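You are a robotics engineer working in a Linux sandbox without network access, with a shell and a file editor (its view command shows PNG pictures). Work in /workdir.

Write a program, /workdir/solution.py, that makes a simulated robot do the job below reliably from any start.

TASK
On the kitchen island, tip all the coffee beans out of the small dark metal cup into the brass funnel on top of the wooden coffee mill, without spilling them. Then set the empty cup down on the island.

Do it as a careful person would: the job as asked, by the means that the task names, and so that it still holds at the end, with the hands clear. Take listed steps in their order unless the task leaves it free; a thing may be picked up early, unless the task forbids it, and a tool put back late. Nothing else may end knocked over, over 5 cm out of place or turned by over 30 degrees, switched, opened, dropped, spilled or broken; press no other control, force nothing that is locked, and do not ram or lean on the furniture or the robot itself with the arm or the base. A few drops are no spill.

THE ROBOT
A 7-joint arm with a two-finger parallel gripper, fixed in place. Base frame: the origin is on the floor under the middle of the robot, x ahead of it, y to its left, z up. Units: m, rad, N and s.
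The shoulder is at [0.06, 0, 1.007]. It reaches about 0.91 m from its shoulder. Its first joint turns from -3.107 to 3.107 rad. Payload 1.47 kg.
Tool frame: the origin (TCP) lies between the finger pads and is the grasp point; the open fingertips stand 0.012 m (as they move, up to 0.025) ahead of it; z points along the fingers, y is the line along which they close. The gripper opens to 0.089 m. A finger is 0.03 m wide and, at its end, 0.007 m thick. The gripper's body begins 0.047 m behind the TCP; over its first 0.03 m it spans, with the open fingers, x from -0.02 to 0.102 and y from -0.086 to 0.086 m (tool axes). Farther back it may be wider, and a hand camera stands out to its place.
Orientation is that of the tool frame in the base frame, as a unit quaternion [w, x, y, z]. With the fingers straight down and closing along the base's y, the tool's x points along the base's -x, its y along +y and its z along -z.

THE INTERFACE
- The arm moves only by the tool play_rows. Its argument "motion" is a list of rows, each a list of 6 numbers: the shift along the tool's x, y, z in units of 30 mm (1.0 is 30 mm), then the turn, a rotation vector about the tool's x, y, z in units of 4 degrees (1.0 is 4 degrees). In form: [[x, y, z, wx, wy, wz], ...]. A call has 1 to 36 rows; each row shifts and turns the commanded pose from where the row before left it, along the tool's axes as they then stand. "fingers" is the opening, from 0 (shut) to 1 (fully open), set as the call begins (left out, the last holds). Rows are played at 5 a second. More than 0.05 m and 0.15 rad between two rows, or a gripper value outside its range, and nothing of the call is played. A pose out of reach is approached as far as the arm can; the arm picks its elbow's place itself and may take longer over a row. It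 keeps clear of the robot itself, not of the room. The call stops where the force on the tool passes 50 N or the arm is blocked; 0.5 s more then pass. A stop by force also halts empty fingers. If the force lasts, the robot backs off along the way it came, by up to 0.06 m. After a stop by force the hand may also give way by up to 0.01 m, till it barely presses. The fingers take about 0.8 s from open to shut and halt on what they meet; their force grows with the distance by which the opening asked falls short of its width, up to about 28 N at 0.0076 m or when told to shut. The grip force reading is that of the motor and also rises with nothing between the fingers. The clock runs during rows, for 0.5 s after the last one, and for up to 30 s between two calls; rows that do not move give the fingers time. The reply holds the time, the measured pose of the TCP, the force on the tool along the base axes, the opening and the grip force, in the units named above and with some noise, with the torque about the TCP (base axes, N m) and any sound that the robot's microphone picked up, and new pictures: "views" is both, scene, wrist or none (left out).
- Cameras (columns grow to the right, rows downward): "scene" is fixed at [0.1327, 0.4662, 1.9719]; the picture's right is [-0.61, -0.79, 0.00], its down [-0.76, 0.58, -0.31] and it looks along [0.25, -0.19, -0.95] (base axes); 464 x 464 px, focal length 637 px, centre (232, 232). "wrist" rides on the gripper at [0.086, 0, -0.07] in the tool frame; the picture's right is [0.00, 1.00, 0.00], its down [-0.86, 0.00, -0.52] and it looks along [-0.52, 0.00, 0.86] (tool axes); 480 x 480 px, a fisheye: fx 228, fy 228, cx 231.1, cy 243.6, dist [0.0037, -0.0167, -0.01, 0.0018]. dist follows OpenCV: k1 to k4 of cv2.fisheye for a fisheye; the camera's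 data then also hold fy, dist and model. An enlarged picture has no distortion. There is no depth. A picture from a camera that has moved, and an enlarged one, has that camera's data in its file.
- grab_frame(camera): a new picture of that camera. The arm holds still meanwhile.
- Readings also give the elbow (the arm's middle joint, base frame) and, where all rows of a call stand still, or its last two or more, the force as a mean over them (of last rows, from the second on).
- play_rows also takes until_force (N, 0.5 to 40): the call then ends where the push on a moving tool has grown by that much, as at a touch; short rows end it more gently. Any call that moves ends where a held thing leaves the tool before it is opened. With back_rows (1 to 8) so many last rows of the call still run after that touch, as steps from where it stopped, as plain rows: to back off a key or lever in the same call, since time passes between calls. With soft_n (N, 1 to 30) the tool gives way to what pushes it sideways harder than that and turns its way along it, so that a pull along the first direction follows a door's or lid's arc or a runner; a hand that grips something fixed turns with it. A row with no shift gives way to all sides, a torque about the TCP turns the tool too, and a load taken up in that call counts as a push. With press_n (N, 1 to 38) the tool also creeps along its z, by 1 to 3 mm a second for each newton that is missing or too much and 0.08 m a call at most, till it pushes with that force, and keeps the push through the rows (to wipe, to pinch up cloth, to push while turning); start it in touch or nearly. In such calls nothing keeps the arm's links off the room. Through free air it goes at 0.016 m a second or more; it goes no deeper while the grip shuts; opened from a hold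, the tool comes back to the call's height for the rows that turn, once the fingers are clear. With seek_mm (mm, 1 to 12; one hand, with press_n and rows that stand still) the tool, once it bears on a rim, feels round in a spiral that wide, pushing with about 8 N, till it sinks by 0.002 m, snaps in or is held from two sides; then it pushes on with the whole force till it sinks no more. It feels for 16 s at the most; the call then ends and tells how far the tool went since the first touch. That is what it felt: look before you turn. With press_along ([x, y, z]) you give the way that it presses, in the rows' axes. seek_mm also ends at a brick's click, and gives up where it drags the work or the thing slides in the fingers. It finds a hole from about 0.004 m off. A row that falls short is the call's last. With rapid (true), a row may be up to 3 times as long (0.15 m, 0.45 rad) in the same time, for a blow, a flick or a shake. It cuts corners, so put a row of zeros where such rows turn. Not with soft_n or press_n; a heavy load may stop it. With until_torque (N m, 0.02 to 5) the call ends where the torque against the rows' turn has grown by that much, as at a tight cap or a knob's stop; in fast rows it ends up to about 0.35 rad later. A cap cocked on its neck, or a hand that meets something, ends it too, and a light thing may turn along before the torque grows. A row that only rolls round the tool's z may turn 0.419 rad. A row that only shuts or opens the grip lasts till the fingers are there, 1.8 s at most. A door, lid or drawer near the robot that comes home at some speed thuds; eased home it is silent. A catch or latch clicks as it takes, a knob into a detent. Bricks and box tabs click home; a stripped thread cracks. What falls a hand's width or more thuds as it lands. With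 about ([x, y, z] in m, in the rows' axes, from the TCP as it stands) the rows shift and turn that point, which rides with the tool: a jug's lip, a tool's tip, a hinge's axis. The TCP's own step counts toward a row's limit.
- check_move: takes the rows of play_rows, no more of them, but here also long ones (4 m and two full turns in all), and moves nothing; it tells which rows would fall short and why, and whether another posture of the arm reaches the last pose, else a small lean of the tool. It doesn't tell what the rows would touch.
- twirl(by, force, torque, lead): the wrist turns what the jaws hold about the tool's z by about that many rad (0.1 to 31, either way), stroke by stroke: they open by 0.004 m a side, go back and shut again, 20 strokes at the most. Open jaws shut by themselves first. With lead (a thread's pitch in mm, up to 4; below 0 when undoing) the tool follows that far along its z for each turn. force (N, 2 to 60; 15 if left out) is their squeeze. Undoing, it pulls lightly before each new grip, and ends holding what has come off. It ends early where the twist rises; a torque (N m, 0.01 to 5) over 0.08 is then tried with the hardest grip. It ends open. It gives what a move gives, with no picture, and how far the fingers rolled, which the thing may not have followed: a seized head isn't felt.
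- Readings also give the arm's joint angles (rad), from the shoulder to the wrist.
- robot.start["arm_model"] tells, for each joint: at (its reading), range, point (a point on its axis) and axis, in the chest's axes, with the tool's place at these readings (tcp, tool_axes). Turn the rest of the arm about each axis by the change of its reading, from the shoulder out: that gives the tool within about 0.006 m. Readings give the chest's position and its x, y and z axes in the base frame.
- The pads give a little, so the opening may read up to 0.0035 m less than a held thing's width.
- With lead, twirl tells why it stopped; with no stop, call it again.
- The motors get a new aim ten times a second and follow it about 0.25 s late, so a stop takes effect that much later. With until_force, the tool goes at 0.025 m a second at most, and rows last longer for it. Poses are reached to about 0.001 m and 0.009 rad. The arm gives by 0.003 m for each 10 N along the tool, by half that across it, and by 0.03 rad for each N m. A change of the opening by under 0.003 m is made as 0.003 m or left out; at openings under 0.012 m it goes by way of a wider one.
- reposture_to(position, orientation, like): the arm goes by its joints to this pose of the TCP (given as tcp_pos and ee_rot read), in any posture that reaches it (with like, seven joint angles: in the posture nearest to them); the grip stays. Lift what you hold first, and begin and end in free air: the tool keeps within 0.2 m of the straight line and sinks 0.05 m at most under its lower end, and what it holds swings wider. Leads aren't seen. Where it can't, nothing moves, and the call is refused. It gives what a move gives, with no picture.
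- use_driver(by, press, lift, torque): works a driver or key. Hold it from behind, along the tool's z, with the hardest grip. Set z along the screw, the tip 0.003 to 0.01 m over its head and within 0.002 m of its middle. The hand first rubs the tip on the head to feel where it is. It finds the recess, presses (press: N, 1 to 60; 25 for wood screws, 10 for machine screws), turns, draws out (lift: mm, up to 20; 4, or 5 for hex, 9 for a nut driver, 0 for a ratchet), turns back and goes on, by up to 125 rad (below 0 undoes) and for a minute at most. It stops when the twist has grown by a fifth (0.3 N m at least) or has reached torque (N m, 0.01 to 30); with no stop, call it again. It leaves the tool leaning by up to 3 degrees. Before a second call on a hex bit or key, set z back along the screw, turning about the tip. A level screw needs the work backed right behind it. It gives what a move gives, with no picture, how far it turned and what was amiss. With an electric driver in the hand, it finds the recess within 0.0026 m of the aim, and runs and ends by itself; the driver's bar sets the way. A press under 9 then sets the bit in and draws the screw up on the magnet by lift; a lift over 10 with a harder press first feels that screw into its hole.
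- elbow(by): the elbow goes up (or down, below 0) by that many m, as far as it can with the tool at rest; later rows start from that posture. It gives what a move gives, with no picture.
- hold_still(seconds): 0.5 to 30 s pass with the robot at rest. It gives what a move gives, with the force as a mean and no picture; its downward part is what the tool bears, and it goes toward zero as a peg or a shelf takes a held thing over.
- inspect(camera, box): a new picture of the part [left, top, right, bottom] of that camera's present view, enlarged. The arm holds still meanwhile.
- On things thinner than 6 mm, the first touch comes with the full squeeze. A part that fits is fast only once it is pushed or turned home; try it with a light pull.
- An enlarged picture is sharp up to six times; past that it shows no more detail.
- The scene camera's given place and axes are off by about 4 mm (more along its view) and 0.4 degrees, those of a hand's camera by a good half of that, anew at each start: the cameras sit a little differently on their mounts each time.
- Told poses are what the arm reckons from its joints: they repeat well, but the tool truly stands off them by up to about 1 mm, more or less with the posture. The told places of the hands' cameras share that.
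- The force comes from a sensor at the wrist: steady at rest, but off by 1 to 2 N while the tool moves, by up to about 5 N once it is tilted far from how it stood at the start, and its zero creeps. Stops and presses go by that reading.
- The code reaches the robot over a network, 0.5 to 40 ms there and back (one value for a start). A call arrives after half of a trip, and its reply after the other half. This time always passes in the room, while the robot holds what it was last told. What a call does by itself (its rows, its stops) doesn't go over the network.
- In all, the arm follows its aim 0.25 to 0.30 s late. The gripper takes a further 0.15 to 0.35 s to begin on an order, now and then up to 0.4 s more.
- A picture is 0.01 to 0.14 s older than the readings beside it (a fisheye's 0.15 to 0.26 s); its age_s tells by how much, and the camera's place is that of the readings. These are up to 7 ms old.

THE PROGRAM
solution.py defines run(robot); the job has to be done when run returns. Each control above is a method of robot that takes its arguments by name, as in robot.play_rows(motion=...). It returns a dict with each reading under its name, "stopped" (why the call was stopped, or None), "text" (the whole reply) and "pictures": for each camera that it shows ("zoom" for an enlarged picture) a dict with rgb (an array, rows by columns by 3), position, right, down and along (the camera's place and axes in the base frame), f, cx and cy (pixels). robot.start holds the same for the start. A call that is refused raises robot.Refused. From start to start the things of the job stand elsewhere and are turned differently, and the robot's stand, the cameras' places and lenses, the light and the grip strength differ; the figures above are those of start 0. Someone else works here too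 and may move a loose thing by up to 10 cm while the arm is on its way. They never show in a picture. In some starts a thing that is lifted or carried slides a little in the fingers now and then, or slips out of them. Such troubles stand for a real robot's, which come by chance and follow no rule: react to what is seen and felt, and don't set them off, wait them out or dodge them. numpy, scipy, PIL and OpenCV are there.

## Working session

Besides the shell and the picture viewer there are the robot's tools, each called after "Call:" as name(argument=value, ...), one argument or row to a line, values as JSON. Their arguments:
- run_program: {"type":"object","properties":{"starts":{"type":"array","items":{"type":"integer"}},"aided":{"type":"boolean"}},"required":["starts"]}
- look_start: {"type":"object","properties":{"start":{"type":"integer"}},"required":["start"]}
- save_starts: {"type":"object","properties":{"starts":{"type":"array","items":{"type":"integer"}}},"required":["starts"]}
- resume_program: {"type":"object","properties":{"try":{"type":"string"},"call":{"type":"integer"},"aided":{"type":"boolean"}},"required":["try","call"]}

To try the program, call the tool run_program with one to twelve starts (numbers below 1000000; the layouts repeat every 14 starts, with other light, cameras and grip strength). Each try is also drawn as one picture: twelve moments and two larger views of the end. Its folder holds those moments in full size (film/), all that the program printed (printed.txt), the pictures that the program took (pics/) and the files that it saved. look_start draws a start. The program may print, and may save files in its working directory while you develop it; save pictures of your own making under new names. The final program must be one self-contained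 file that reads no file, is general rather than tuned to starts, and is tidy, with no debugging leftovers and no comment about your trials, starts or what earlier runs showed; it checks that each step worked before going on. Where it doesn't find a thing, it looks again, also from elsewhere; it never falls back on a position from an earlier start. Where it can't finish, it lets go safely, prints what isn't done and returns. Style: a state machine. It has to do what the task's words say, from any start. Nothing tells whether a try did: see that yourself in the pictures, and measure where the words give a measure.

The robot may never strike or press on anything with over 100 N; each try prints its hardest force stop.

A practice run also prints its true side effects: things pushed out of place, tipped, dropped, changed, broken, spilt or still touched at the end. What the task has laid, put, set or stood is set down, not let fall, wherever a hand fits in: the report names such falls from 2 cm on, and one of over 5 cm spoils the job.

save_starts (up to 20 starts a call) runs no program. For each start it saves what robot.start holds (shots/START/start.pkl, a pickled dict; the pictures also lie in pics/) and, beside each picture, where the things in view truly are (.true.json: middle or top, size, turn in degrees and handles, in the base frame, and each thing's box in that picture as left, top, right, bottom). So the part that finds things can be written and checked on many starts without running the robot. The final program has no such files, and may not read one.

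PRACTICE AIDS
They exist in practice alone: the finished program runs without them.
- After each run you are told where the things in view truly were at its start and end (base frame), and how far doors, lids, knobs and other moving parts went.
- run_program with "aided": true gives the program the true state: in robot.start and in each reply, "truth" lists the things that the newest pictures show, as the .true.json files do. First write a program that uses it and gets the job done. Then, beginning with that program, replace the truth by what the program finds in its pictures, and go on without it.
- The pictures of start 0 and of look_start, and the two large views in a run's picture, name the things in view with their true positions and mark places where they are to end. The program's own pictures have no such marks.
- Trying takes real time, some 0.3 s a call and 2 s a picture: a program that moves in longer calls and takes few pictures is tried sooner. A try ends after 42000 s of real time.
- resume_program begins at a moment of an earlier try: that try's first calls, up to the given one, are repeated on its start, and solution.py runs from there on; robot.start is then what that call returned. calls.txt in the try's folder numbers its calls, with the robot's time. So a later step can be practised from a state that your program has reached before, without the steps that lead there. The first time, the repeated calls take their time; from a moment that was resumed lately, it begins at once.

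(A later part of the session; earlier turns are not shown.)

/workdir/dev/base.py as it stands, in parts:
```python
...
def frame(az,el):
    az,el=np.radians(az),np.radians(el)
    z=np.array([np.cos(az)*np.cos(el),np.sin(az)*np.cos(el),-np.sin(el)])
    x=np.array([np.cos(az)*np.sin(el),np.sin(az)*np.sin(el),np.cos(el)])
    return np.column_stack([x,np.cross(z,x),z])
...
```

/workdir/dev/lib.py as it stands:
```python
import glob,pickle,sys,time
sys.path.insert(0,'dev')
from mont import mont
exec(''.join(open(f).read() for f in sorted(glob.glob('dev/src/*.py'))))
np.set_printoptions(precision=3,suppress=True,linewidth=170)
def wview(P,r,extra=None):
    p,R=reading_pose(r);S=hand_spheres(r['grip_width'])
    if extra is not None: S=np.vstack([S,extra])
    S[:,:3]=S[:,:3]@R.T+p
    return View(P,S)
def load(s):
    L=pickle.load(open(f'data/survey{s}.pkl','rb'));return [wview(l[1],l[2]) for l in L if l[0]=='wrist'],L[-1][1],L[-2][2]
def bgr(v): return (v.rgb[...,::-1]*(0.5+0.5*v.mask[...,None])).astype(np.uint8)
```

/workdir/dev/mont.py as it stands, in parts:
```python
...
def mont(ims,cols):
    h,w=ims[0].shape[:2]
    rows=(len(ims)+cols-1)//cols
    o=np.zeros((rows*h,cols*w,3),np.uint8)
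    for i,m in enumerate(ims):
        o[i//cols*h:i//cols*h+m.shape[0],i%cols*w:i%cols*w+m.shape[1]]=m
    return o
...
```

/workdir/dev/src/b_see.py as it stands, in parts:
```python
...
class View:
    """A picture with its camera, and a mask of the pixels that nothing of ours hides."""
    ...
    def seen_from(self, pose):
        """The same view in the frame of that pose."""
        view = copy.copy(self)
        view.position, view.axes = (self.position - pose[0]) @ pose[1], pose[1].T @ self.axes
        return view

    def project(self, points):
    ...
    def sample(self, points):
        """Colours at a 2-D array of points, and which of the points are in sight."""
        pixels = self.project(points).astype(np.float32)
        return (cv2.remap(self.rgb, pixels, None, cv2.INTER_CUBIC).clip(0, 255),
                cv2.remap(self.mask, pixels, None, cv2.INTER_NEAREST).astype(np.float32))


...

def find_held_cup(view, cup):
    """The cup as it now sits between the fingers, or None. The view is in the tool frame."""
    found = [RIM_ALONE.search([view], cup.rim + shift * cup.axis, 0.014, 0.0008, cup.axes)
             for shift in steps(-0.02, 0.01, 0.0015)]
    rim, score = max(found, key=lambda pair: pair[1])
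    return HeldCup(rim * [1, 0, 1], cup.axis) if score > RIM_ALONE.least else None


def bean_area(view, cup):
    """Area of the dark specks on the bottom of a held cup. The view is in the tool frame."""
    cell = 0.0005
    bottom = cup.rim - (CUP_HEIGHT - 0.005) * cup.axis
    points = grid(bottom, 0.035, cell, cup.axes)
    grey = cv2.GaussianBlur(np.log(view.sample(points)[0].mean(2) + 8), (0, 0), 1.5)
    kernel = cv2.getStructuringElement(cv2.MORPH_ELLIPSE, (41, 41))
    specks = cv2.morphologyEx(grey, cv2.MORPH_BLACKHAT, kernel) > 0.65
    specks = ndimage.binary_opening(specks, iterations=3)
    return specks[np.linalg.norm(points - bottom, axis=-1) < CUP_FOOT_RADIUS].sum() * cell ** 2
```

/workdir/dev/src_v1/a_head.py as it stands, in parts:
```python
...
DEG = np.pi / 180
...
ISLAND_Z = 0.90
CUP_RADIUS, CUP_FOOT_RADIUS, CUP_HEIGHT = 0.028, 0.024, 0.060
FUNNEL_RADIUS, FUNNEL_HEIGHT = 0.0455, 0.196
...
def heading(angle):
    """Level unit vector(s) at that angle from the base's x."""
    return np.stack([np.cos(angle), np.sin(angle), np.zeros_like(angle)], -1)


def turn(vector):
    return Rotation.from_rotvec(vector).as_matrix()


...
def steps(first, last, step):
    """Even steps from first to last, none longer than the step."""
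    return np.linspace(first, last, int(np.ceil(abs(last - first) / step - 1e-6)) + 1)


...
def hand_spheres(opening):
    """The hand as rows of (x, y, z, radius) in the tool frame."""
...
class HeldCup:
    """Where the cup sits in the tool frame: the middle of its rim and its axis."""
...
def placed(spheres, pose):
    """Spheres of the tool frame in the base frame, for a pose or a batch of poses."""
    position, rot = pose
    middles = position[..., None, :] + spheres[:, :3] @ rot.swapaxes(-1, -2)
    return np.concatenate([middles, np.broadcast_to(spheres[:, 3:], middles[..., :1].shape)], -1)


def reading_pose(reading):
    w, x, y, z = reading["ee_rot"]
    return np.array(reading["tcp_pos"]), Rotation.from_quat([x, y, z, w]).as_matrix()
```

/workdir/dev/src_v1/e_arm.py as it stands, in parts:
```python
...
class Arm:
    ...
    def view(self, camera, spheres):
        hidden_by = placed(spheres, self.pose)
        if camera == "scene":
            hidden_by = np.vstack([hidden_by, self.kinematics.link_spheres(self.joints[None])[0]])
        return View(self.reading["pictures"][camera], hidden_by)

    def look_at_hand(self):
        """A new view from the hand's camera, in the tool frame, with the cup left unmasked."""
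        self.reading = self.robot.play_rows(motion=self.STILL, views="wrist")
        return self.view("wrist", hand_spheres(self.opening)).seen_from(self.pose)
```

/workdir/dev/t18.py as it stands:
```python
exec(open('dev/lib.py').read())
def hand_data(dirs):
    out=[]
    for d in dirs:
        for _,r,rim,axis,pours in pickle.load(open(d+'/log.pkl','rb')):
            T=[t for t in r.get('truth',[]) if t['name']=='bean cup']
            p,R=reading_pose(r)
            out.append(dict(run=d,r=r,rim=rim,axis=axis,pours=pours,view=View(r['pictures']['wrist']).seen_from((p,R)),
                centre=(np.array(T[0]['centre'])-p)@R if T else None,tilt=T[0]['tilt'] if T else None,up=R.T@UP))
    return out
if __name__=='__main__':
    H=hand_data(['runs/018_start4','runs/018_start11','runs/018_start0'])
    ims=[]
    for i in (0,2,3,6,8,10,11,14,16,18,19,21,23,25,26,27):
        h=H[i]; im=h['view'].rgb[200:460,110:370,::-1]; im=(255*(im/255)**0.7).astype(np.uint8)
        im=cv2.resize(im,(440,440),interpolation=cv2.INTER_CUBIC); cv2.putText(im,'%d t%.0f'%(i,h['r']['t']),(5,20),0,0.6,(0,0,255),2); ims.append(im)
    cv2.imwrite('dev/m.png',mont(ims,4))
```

View /workdir/dev/m.png

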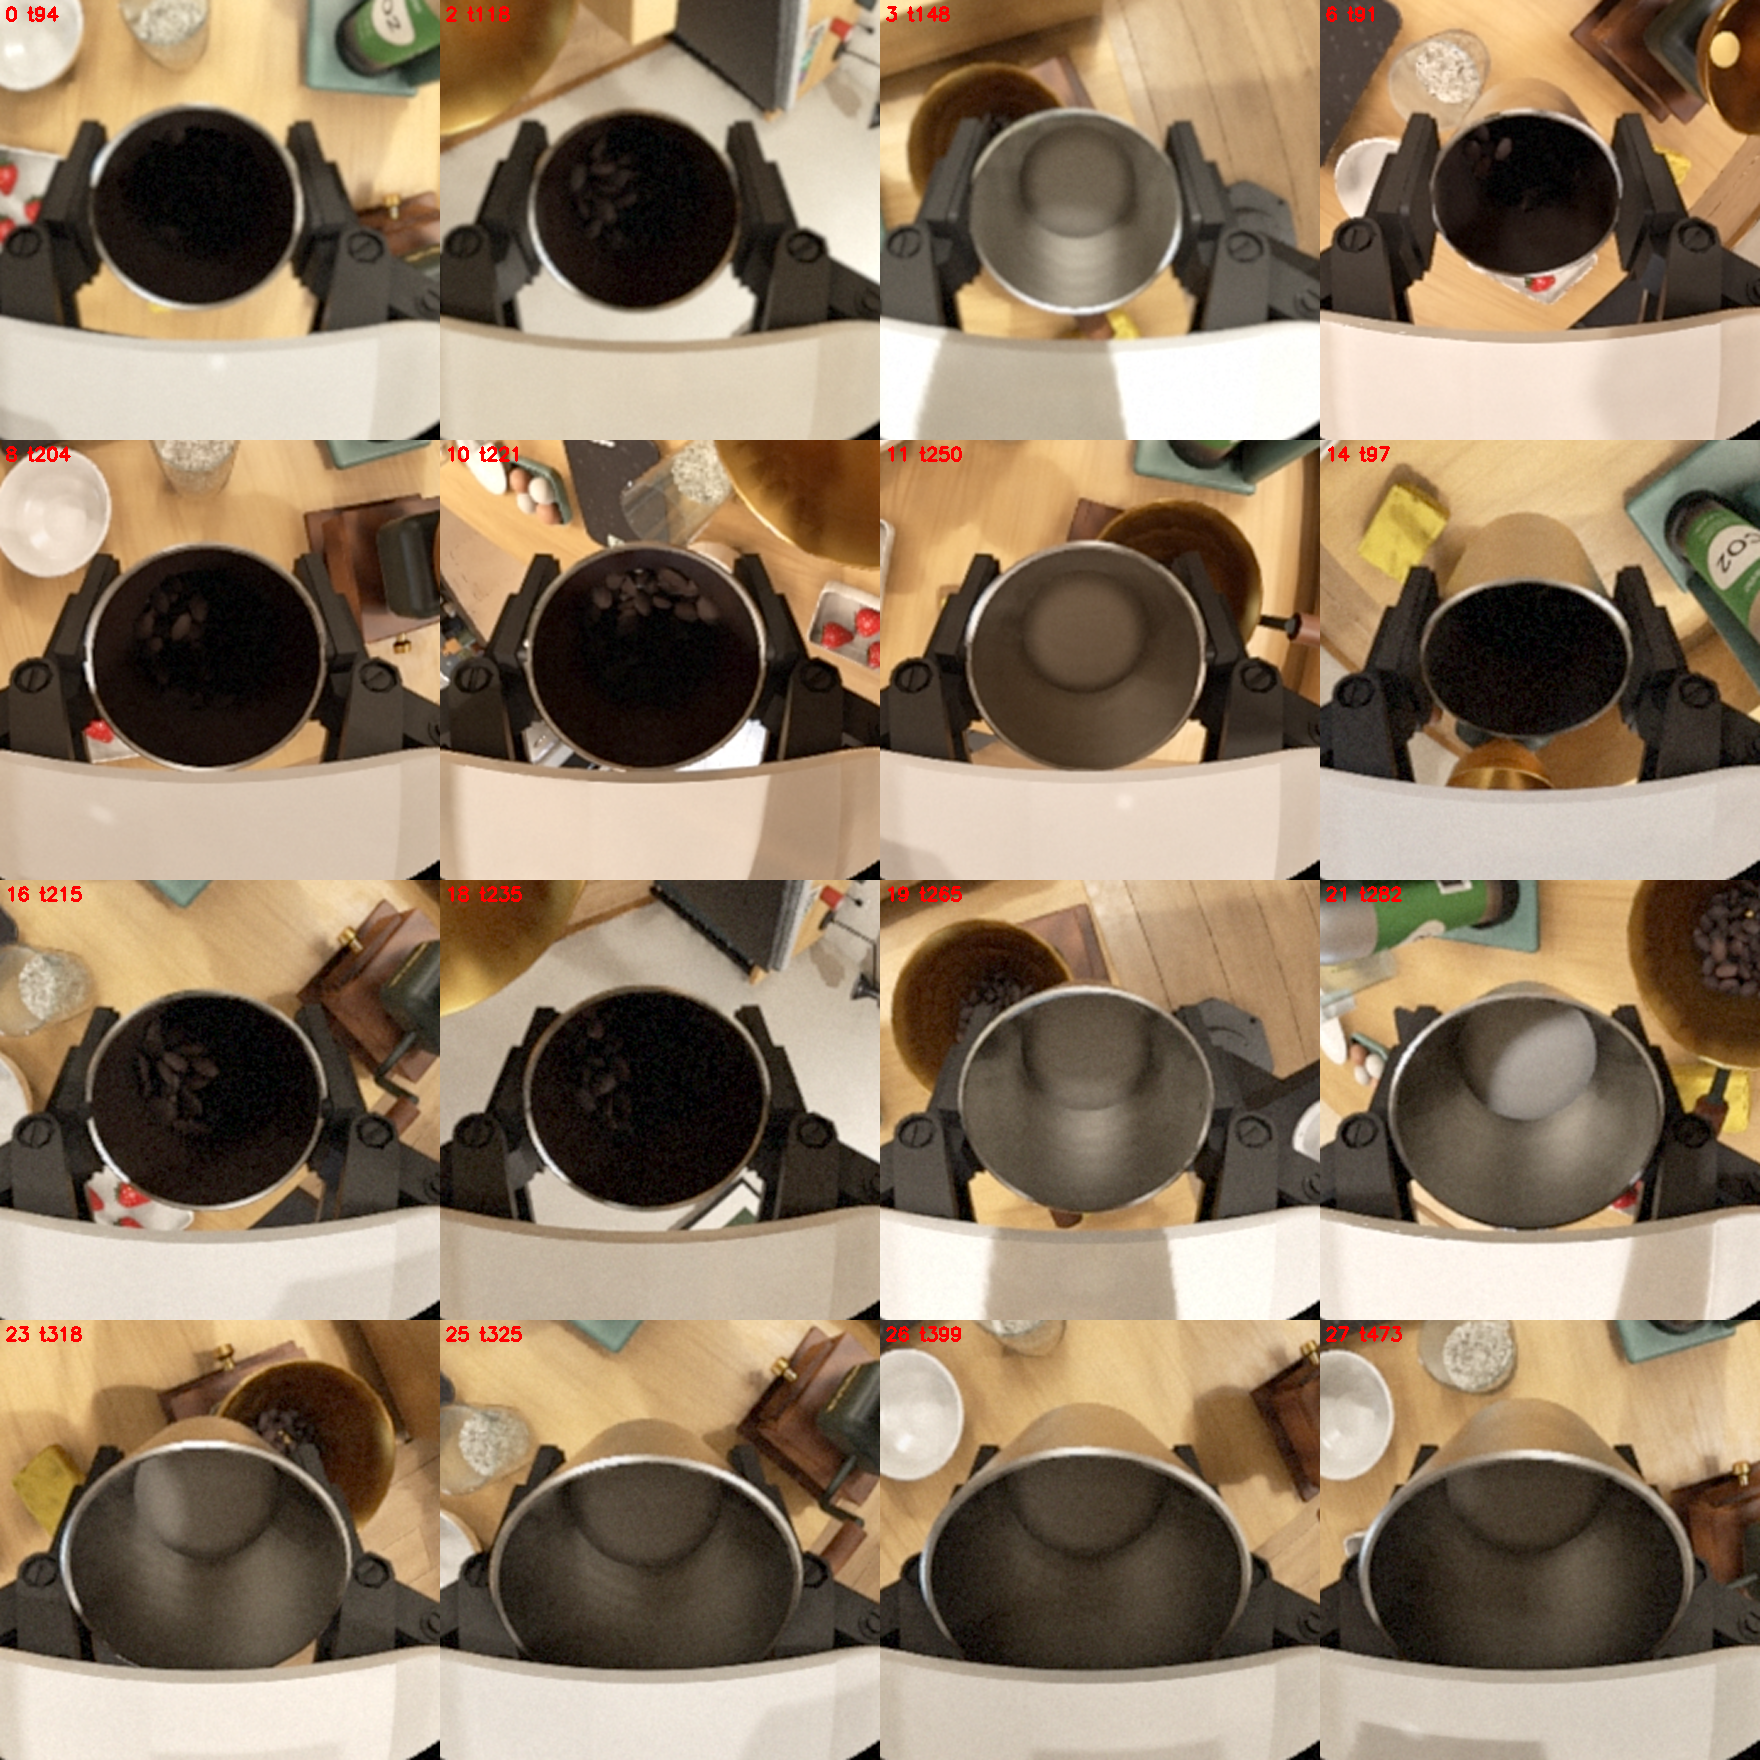

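```bash
cd /workdir && cat > dev/t19.py <<'EOF'
exec(open('dev/t18.py').read().split("if __name__")[0])
from scipy.optimize import least_squares
R0=0.0262
def ring(fits,radii,n=60):
    """fits (N,4): x y z pitch -> points (N, n, len(radii), 3)"""
    a=heading(np.arange(n)*2*np.pi/n); pitch=fits[:,3,None]
    far=np.stack([np.sin(pitch),0*pitch,np.cos(pitch)],-1)
    spokes=a[:,:1]*far+a[:,1:2]*[0,1,0]
    return fits[:,None,None,:3]+spokes[:,:,None]*np.asarray(radii)[:,None]
def fit(view,cup,prior=0.02,sat=0.6,d=0.0006,off=20):
    grey=cv2.GaussianBlur(np.log(view.rgb.mean(2)+off),(0,0),0.8)
    def scores(F,d):
        P=ring(F,[R0-d,R0+d]); px=view.project(P).astype(np.float32).reshape(len(F),-1,2)
        g=cv2.remap(grey,px,None,cv2.INTER_LINEAR).reshape(len(F),-1,2)
        m=cv2.remap(view.mask,px,None,cv2.INTER_NEAREST).reshape(len(F),-1,2).min(2)
        e=(np.tanh((g[...,1]-g[...,0])/sat)*m).sum(1)/np.maximum(m.sum(1),40)
        return e-prior*((F[:,3]-cup.pitch)/(10*DEG))**2
    ax=np.array([[*cup.axes[:,0],0],[0,1,0,0],[*cup.axis,0],[0,0,0,1]])
    best=np.r_[cup.rim,cup.pitch]
    G=np.array(list(itertools.product(steps(-.012,.012,.001),steps(-.003,.003,.001),steps(-.012,.024,.002),steps(-12*DEG,12*DEG,6*DEG))))
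    F=best+G@ax; best=F[scores(F,0.0009).argmax()]
    G=np.array(list(itertools.product(np.linspace(-1,1,7),repeat=4)))*[.0015,.001,.003,6*DEG]
    for k in (1,.6,.4,.25,.15):
        F=best+k*G@ax; s=scores(F,d); best=F[s.argmax()]
    return best,s.max()
def body(view,r):
    S=hand_spheres(r['grip_width']); S=S[(S[:,2]<-0.055)&(np.abs(S[:,1])<0.041)]
    p=reading_pose(r); return View(r['pictures']['wrist'],placed(S,p)).seen_from(p)
if __name__=='__main__':
  H=hand_data(['runs/018_start4','runs/018_start11','runs/018_start0'])
  fresh={0,6,8,14,16}; ims=[]
  for i,h in enumerate(H):
    if i in fresh: cup=HeldCup(h['rim'],h['axis']); p0=cup.pitch
    v=body(h['view'],h['r']); t=time.time(); b,s=fit(v,cup,*map(float,sys.argv[1:])); t=time.time()-t
    cup=HeldCup(b[:3]*[1,0,1],np.array([np.cos(b[3]),0,-np.sin(b[3])]))
    e=(cup.rim-0.03*cup.axis-h['centre'])@cup.axes*1000
    print('%2d t%4.0f score %.2f'%(i,h['r']['t'],s),'err lat %5.1f ax %5.1f'%(e[0],e[2]),'y %4.1f dpitch %5.1f'%(b[1]*1000,(b[3]-p0)/DEG),'tilt %.0f true %d'%(np.arccos(h['up']@cup.axis)/DEG,h['tilt']),'%.1fs'%t)
    if i in (0,3,6,10,11,14,19,21,23,25,26,27):
        im=cv2.resize(bgr(v)[200:460,110:370],(520,520),interpolation=cv2.INTER_CUBIC)
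        for q in (v.project(ring(b[None],[R0]))[0,:,0]-[110,200]+0.25)*2: cv2.circle(im,tuple(q.round().astype(int)),1,(0,0,255),-1)
        ims.append(im)
  cv2.imwrite('dev/m.png',mont(ims,4))
EOF
python3 dev/t19.py
```

```text
 0 t  94 score 0.91 err lat   1.1 ax   3.2 y -1.6 dpitch  -0.3 tilt 0 true 0 0.4s
 1 t 112 score 0.89 err lat   1.4 ax   3.2 y -1.7 dpitch  -0.2 tilt 40 true 39 0.3s
 2 t 118 score 0.88 err lat   2.7 ax   3.0 y -1.7 dpitch  -0.9 tilt 63 true 61 0.3s
 3 t 148 score 0.52 err lat   2.6 ax   2.5 y -1.7 dpitch  -2.0 tilt 2 true 4 0.3s
 4 t 149 score 0.52 err lat   2.1 ax   2.7 y -1.9 dpitch  -0.9 tilt 1 true 4 0.3s
 5 t 158 score 0.64 err lat   2.5 ax   3.0 y -1.5 dpitch  -1.1 tilt 1 true 4 0.3s
 6 t  91 score 0.86 err lat  -0.9 ax   2.4 y  1.1 dpitch  -2.0 tilt 2 true 0 0.3s
 7 t  96 score 0.83 err lat  -1.1 ax   1.4 y  1.4 dpitch  -2.6 tilt 2 true 0 0.3s
 8 t 204 score 0.96 err lat  -1.5 ax   3.6 y  1.0 dpitch  -0.4 tilt 0 true 1 0.3s
 9 t 215 score 0.93 err lat  -1.6 ax   4.3 y  1.2 dpitch  -1.1 tilt 41 true 41 0.3s
10 t 221 score 0.94 err lat  -1.8 ax   3.3 y  1.0 dpitch  -0.5 tilt 62 true 62 0.3s
11 t 250 score 0.79 err lat  -0.4 ax   3.8 y  1.2 dpitch  -3.7 tilt 4 true 1 0.3s
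12 t 251 score 0.79 err lat  -0.2 ax   3.8 y  1.3 dpitch  -4.0 tilt 4 true 1 0.3s
13 t 256 score 0.78 err lat   1.1 ax   3.9 y  1.4 dpitch  -6.1 tilt 6 true 1 0.3s
14 t  97 score 0.81 err lat   0.6 ax   2.7 y  1.0 dpitch  -1.0 tilt 1 true 1 0.3s
15 t 108 score 0.84 err lat   1.0 ax   3.4 y  1.2 dpitch  -2.0 tilt 2 true 0 0.4s
16 t 215 score 0.91 err lat   1.2 ax   4.3 y  1.0 dpitch  -0.5 tilt 1 true 1 0.3s
17 t 229 score 0.93 err lat   1.9 ax   4.0 y  1.5 dpitch  -1.0 tilt 41 true 41 0.3s
18 t 235 score 0.93 err lat   0.9 ax   4.7 y  1.4 dpitch  -1.4 tilt 63 true 63 0.3s
19 t 265 score 0.63 err lat   0.0 ax   5.3 y  1.0 dpitch   6.1 tilt 6 true 4 0.3s
20 t 266 score 0.64 err lat   0.0 ax   5.3 y  1.0 dpitch   6.1 tilt 6 true 4 0.3s
21 t 282 score 0.60 err lat  -5.0 ax  10.1 y  3.3 dpitch  10.3 tilt 36 true 38 0.3s
22 t 288 score 0.70 err lat   4.2 ax   5.2 y  0.6 dpitch  -1.0 tilt 63 true 59 0.4s
23 t 318 score 0.78 err lat  -0.4 ax   5.2 y  1.4 dpitch   7.8 tilt 8 true 7 0.3s
24 t 319 score 0.80 err lat  -0.4 ax   5.2 y  1.3 dpitch   7.8 tilt 8 true 7 0.3s
25 t 325 score 0.80 err lat   0.3 ax   4.5 y  1.0 dpitch   8.5 tilt 9 true 9 0.3s
26 t 399 score 0.83 err lat   0.6 ax   4.2 y  1.3 dpitch  10.3 tilt 10 true 11 0.3s
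27 t 473 score 0.83 err lat   0.8 ax   4.6 y  1.1 dpitch  12.2 tilt 12 true 13 0.3s
28 t 549 score 0.84 err lat  -2.8 ax   3.6 y  1.1 dpitch  14.7 tilt 15 true 12 0.3s
29 t 628 score 0.82 err lat   0.1 ax   4.8 y  1.1 dpitch  11.6 tilt 12 true 11 0.3s
30 t 706 score 0.81 err lat  -0.0 ax   4.0 y  1.2 dpitch  12.0 tilt 12 true 12 0.3s
31 t 781 score 0.83 err lat   0.5 ax   4.3 y  1.1 dpitch  10.8 tilt 11 true 12 0.3s
32 t 852 score 0.83 err lat   0.0 ax   4.1 y  1.3 dpitch  11.9 tilt 12 true 12 0.3s
33 t 923 score 0.84 err lat  -2.8 ax   4.3 y  1.2 dpitch  14.9 tilt 15 true 11 0.3s
```

View /workdir/dev/m.png

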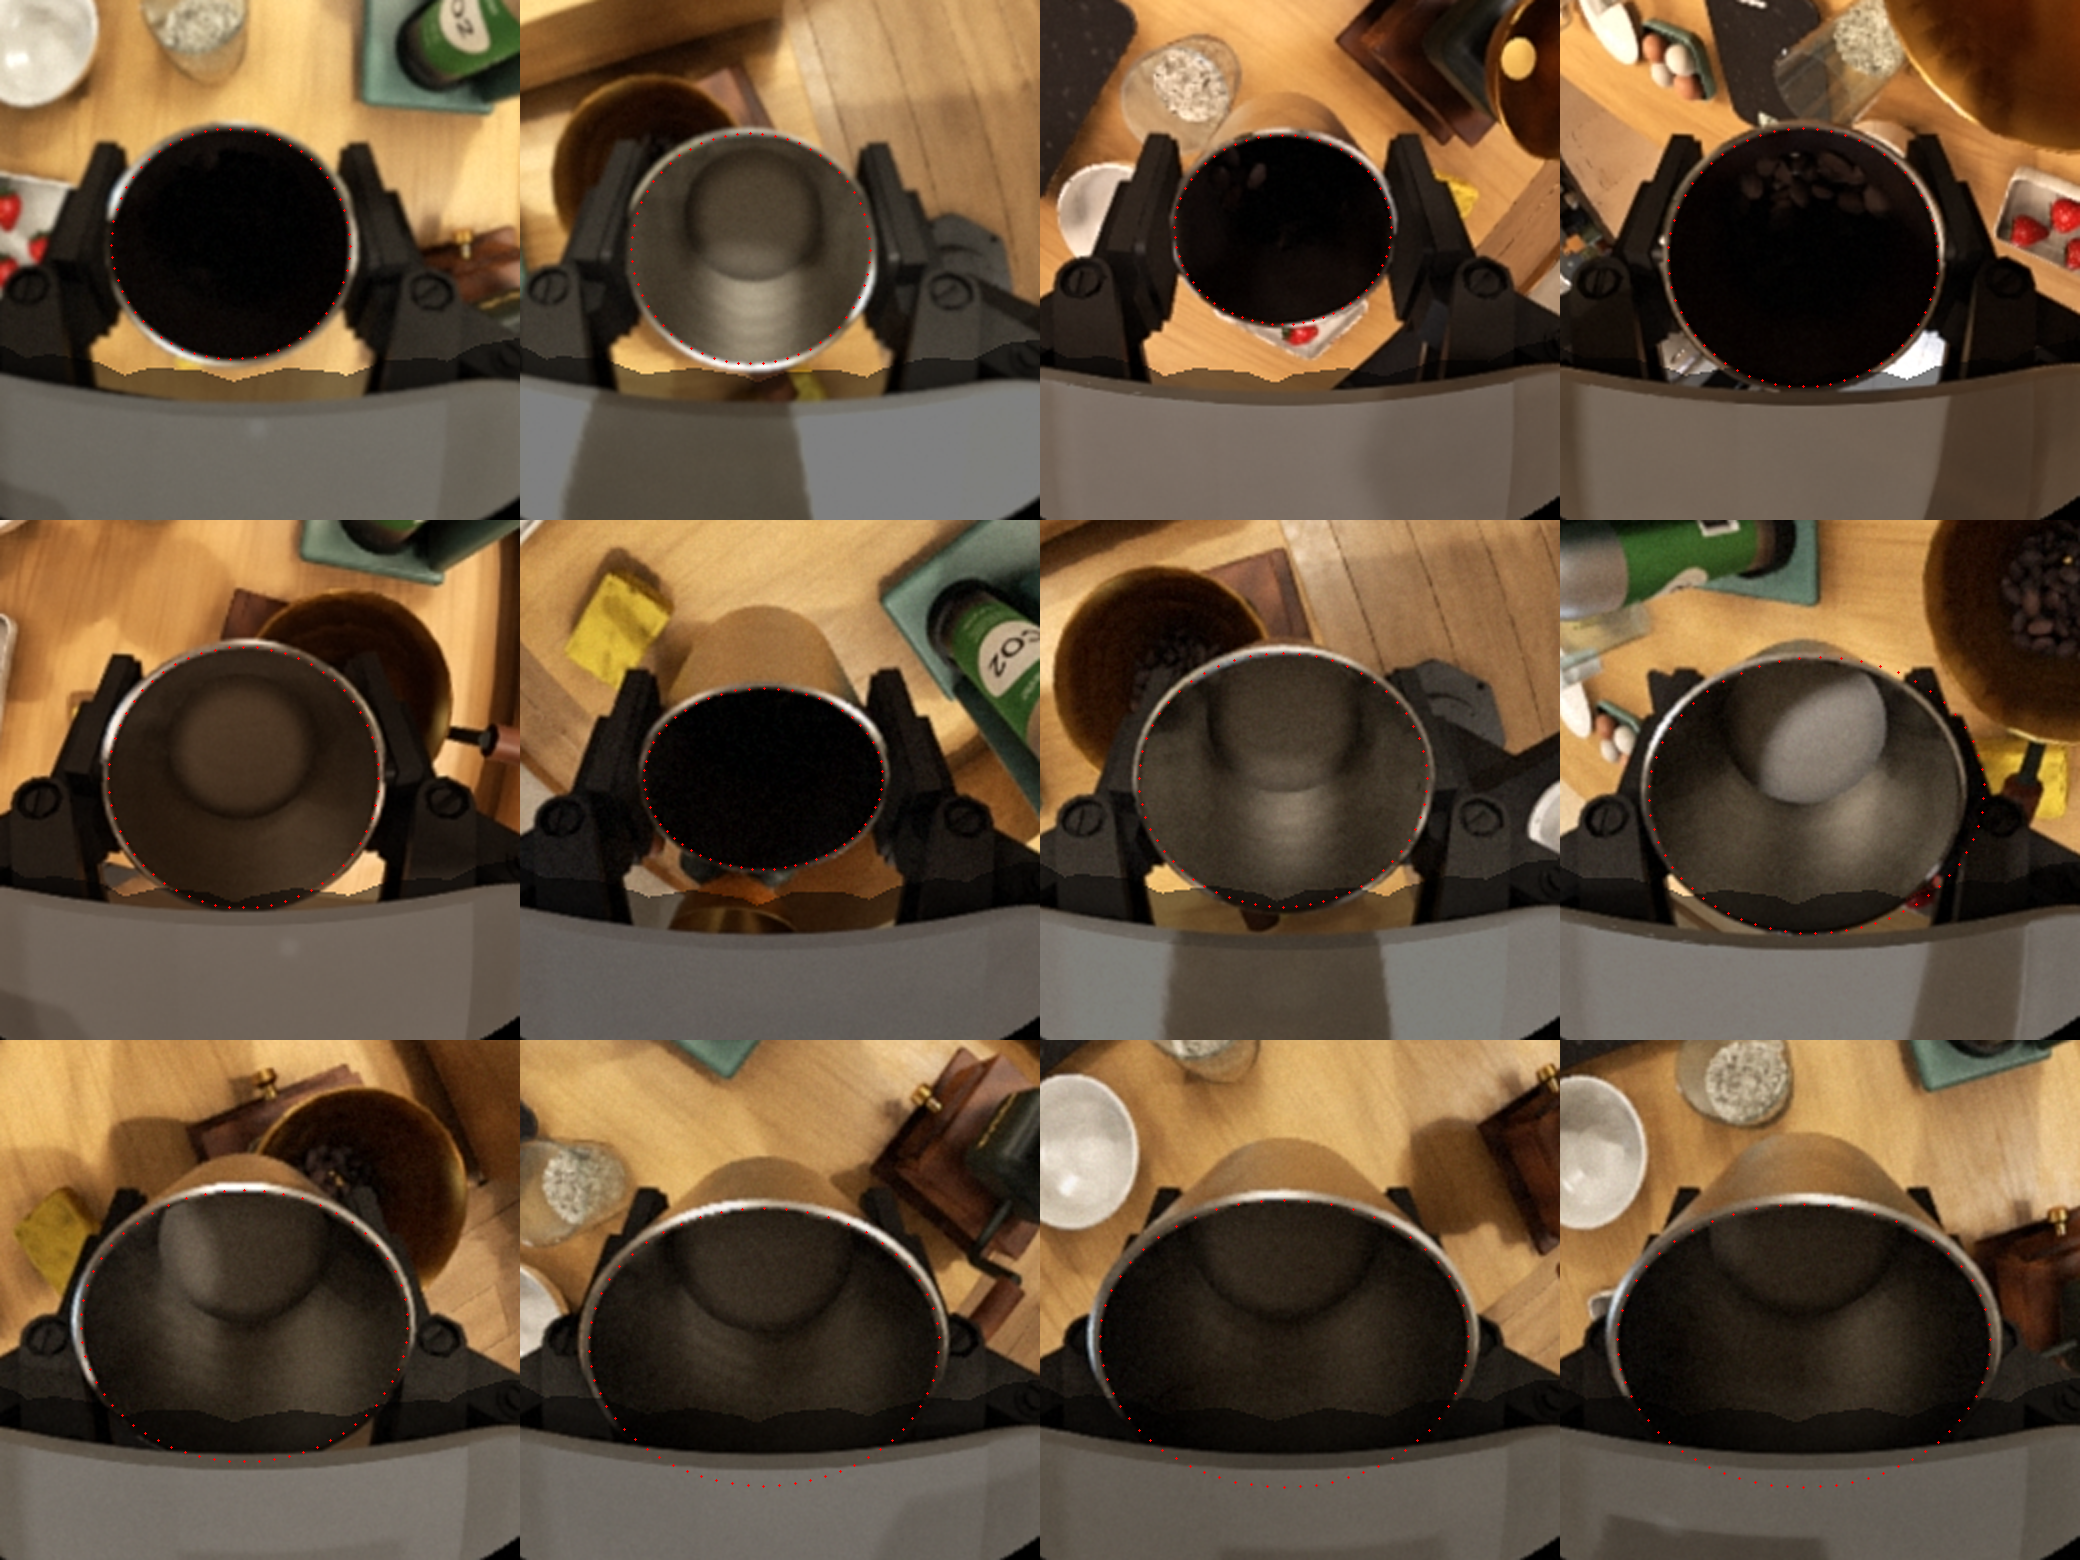

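```bash
cd /workdir && sed -i 's/^R0=0.0262/R0=0.0272/' dev/t19.py && cat > dev/t20.py <<'EOF'
exec(open('dev/t19.py').read().split("if __name__=='__main__':\n  H=")[0])
H=hand_data(['runs/018_start4','runs/018_start11','runs/018_start0'])
fresh={0,6,8,14,16}
for h in H: h['v']=body(h['view'],h['r'])
for prior,sat,d,off in [(0.02,0.6,.0006,20),(0.02,0.3,.0006,20),(0.02,0.2,.0005,20),(0.04,0.3,.0005,20),(0.01,0.3,.0005,20),(0.02,0.3,.0004,40),(0.02,0.15,.0003,20)]:
  E=[]
  for i,h in enumerate(H):
    if i in fresh: cup=HeldCup(h['rim'],h['axis']); p0=cup.pitch
    b,s=fit(h['v'],cup,prior,sat,d,off)
    cup=HeldCup(b[:3]*[1,0,1],np.array([np.cos(b[3]),0,-np.sin(b[3])]))
    e=(cup.rim-0.03*cup.axis-h['centre'])@cup.axes*1000
    E.append([e[0],e[2],np.arccos(h['up']@cup.axis)/DEG-h['tilt'],s])
  E=np.array(E); print(prior,sat,d,off,'mean',E.mean(0),'sd',E.std(0),'max',np.abs(E).max(0)[:3],np.abs(E).argmax(0)[:3],'min score %.2f'%E[:,3].min())
EOF
python3 dev/t20.py
```

```text
0.02 0.6 0.0006 20 mean [1.478 1.197 0.623 0.797] sd [1.638 1.877 1.826 0.114] max [5.105 7.944 5.056] [22 21 13] min score 0.51
0.02 0.3 0.0006 20 mean [1.428 1.115 0.99  0.899] sd [2.102 2.039 2.217 0.086] max [5.648 8.556 6.236] [22 21 33] min score 0.70
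0.02 0.2 0.0005 20 mean [0.967 1.235 1.291 0.916] sd [2.182 2.047 2.186 0.077] max [5.836 8.574 6.436] [22 21 33] min score 0.75
0.04 0.3 0.0005 20 mean [1.317 1.208 0.394 0.887] sd [1.813 1.961 1.9   0.091] max [4.35  8.551 5.536] [27 21 33] min score 0.68
0.01 0.3 0.0005 20 mean [1.424 1.194 0.651 0.888] sd [2.007 1.975 1.997 0.09 ] max [6.282 8.533 5.936] [22 21 33] min score 0.68
0.02 0.3 0.0004 40 mean [1.697 1.288 0.19  0.821] sd [1.612 1.827 1.685 0.096] max [5.265 7.898 3.856] [22 21 13] min score 0.58
0.02 0.15 0.0003 20 mean [1.458 1.257 0.248 0.907] sd [1.987 1.932 2.118 0.083] max [6.194 8.571 5.536] [22 21 33] min score 0.70
```

```bash
cd /workdir && python3 - <<'EOF'
def sub(f,a,b,n=1):
    s=open(f).read(); assert s.count(a)>=1,(f,a); open(f,'w').write(s.replace(a,b,n))
B='dev/src/b_see.py'
s=open(B).read()
a=s.index('def find_held_cup'); b=s.index('def bean_area')
s=s[:a]+'''def find_held_cup(view, cup):
    """The cup as it now sits between the fingers, or None. The view is in the tool frame."""
    grey = cv2.GaussianBlur(np.log(view.rgb.mean(2) + 40), (0, 0), 0.8)
    around = heading(np.arange(60) * 6 * DEG)

    def scores(changes, width):
        """How well the rim's inner edge shows after each slide (in the cup's axes) and tilt."""
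        rims = cup.rim + changes[:, :3] @ cup.axes.T
        spokes = around @ (turn(changes[:, 3:] * [0, 1, 0]) @ cup.axes).swapaxes(1, 2)
        inner, outer = (view.project(rims[:, None] + radius * spokes).astype(np.float32)
                        for radius in (CUP_MOUTH - width, CUP_MOUTH + width))
        rise = cv2.remap(grey, outer, None, cv2.INTER_LINEAR) - cv2.remap(
            grey, inner, None, cv2.INTER_LINEAR)
        seen = cv2.remap(view.mask, outer, None, cv2.INTER_NEAREST)
        edge = (np.tanh(rise / 0.3) * seen).sum(1) / np.maximum(seen.sum(1), 40)
        return edge - 0.02 * ((changes / [0.01, 0.0012, 0.012, 10 * DEG]) ** 2).sum(1)

    changes = np.array(list(itertools.product(
        steps(-0.012, 0.012, 0.001), steps(-0.003, 0.003, 0.001), steps(-0.012, 0.024, 0.002),
        steps(-12 * DEG, 12 * DEG, 6 * DEG))))
    rated = scores(changes, 0.0009)
    nudges = np.array(list(itertools.product(np.linspace(-1, 1, 7), repeat=4)))
    for scale in (1, 0.6, 0.4, 0.25, 0.15):
        changes = changes[rated.argmax()] + scale * nudges * [0.0015, 0.001, 0.003, 6 * DEG]
        rated = scores(changes, 0.0004)
    *slide, tilt = changes[rated.argmax()]
    if rated.max() < 0.3:
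        return None
    return HeldCup(cup.rim + cup.axes @ slide, turn([0, tilt, 0]) @ cup.axis)


'''+s[b:]
open(B,'w').write(s)
sub('dev/src/a_head.py','CUP_RADIUS, CUP_FOOT_RADIUS, CUP_HEIGHT = 0.028, 0.024, 0.060','CUP_RADIUS, CUP_MOUTH, CUP_FOOT_RADIUS, CUP_HEIGHT = 0.028, 0.027, 0.024, 0.060')
sub('dev/src/e_arm.py','''        """A new view from the hand's camera, in the tool frame, with the cup left unmasked."""
        self.reading = self.robot.play_rows(motion=self.STILL, views="wrist")
        return self.view("wrist", hand_spheres(self.opening)).seen_from(self.pose)''','''        """A new view from the hand's camera, in the tool frame. Only the palm can hide the cup."""
        self.reading = self.robot.play_rows(motion=self.STILL, views="wrist")
        hand = hand_spheres(self.opening)
        palm = hand[(hand[:, 2] < -0.055) & (np.abs(hand[:, 1]) < 0.041)]
        return self.view("wrist", palm).seen_from(self.pose)''')
EOF
cat > dev/t20.py <<'EOF'
exec(open('dev/t19.py').read().split("if __name__=='__main__':\n  H=")[0])
H=hand_data(['runs/018_start4','runs/018_start11','runs/018_start0'])
fresh={0,6,8,14,16}
E=[]
for i,h in enumerate(H):
    if i in fresh: cup=HeldCup(h['rim'],h['axis']); p0=cup.pitch
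    t=time.time();cup=find_held_cup(body(h['view'],h['r']),cup)
    e=(cup.rim-0.03*cup.axis-h['centre'])@cup.axes*1000
    E.append([e[0],e[2],np.arccos(h['up']@cup.axis)/DEG-h['tilt'],cup.rim[1]*1000,time.time()-t])
E=np.array(E); print(E.round(1).T); print('mean',E.mean(0),'sd',E.std(0),'max',np.abs(E).max(0)[:3],np.abs(E).argmax(0)[:3])
EOF
python3 dev/t20.py
```

```text
[[ 1.6  2.2  3.3  3.3  3.3  3.3  0.5  0.2 -1.1 -1.2 -1.5 -0.5 -0.4  1.   2.4  2.9  2.1  2.4  1.3  0.9  0.5 -5.7  2.2  1.3  0.9  1.3  2.4  2.8 -0.7  2.5  2.3  2.5  2.3
   1.5]
 [ 0.4  0.2  0.1 -0.5 -0.5  0.1 -0.4 -1.2  1.2  1.7  1.   1.4  1.4  1.5  0.5  1.2  1.9  1.6  2.4  3.4  3.5  7.8  2.8  3.3  3.5  2.8  2.7  3.1  2.   3.1  2.4  2.5  2.5
   2.7]
 [ 0.3  1.1  2.2 -1.5 -1.4 -2.5  1.9  2.1 -0.7 -0.2 -0.1  1.4  1.7  4.5 -0.4  2.  -0.4 -0.6 -0.6  2.3  3.  -2.1  0.7  0.   0.6  0.1 -1.4 -2.   1.7 -0.9 -1.6 -2.  -1.6
  -0.3]
 [-1.5 -1.7 -1.8 -1.8 -1.9 -1.7  1.1  1.4  0.9  1.1  1.   1.3  1.3  1.4  0.9  1.1  0.9  1.5  1.5  1.   1.   3.2  0.9  1.4  1.4  1.1  1.2  1.1  1.1  1.1  1.3  1.2  1.3
   1.2]
 [ 0.2  0.2  0.2  0.2  0.2  0.2  0.2  0.2  0.2  0.2  0.2  0.2  0.2  0.2  0.2  0.2  0.2  0.2  0.2  0.2  0.2  0.2  0.2  0.2  0.2  0.2  0.2  0.2  0.2  0.2  0.2  0.2  0.2
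   0.2]]
mean [1.244 1.824 0.155 0.725 0.183] sd [1.823 1.66  1.647 1.198 0.019] max [5.675 7.806 4.456] [21 21 13]
```

```bash
cd /workdir && cat > dev/t21.py <<'EOF'
exec(open('dev/t19.py').read().split("if __name__=='__main__':\n  H=")[0])
H=hand_data(['runs/018_start0'])
h=H[7];v=body(h['view'],h['r'])
ax=np.array([np.cos(60*DEG),0,-np.sin(60*DEG)]); cup=HeldCup(h['centre']*[1,0,1]+0.0325*ax+[0.001,0.001,0],ax)
grey=np.log(v.rgb.mean(2)+40)
P=ring(np.r_[cup.rim,cup.pitch][None],np.arange(0.022,0.034,0.0001),n=180)[0]
g=v.sample(P)[0].transpose(1,0,2)
cv2.imwrite('dev/m.png',cv2.resize((255*(g[...,::-1]/255)**0.6).astype(np.uint8),(1440,480)))
EOF
python3 dev/t21.py
```

```text
(no output)
```

View /workdir/dev/m.png

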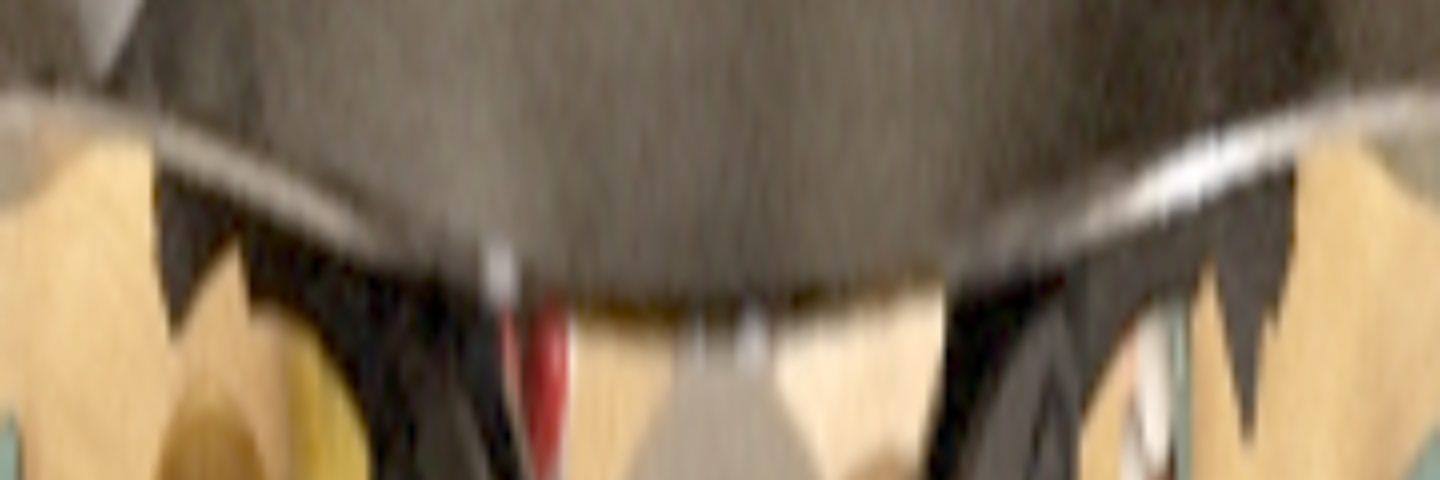

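```bash
cd /workdir && for v in "np.tanh(np.maximum(rise, -0.3 * rise) \/ 0.3)" "np.tanh(np.maximum(rise, 0) \/ 0.3)" "np.tanh(np.abs(rise) \/ 0.3)" "np.tanh(np.maximum(rise, -0.5 * rise) \/ 0.3)"; do cp dev/src/b_see.py /tmp/b.py; sed -i "s/np.tanh(rise \/ 0.3)/$v/" dev/src/b_see.py; echo $v; python3 dev/t20.py | tail -1; cp /tmp/b.py dev/src/b_see.py; done
```

```text
np.tanh(np.maximum(rise, -0.3 data dev pics runs shots solution.py start0 rise) \/ 0.3)
mean [ 1.754  1.87  -0.056  0.67   0.164] sd [1.527 1.427 1.88  1.14  0.015] max [6.087 4.811 4.593] [22 19 22]
np.tanh(np.maximum(rise, 0) \/ 0.3)
mean [1.598 1.757 0.124 0.661 0.172] sd [1.46  1.279 1.969 1.139 0.013] max [5.849 3.54  4.456] [22 24 13]
np.tanh(np.abs(rise) \/ 0.3)
mean [0.32  3.089 0.39  0.731 0.173] sd [2.182 2.209 2.308 1.097 0.013] max [3.929 7.551 7.054] [ 5 22  5]
np.tanh(np.maximum(rise, -0.5 data dev pics runs shots solution.py start0 rise) \/ 0.3)
mean [1.617 1.915 0.067 0.67  0.176] sd [1.419 1.41  1.63  1.149 0.017] max [4.897 5.001 4.456] [22 20 13]
```

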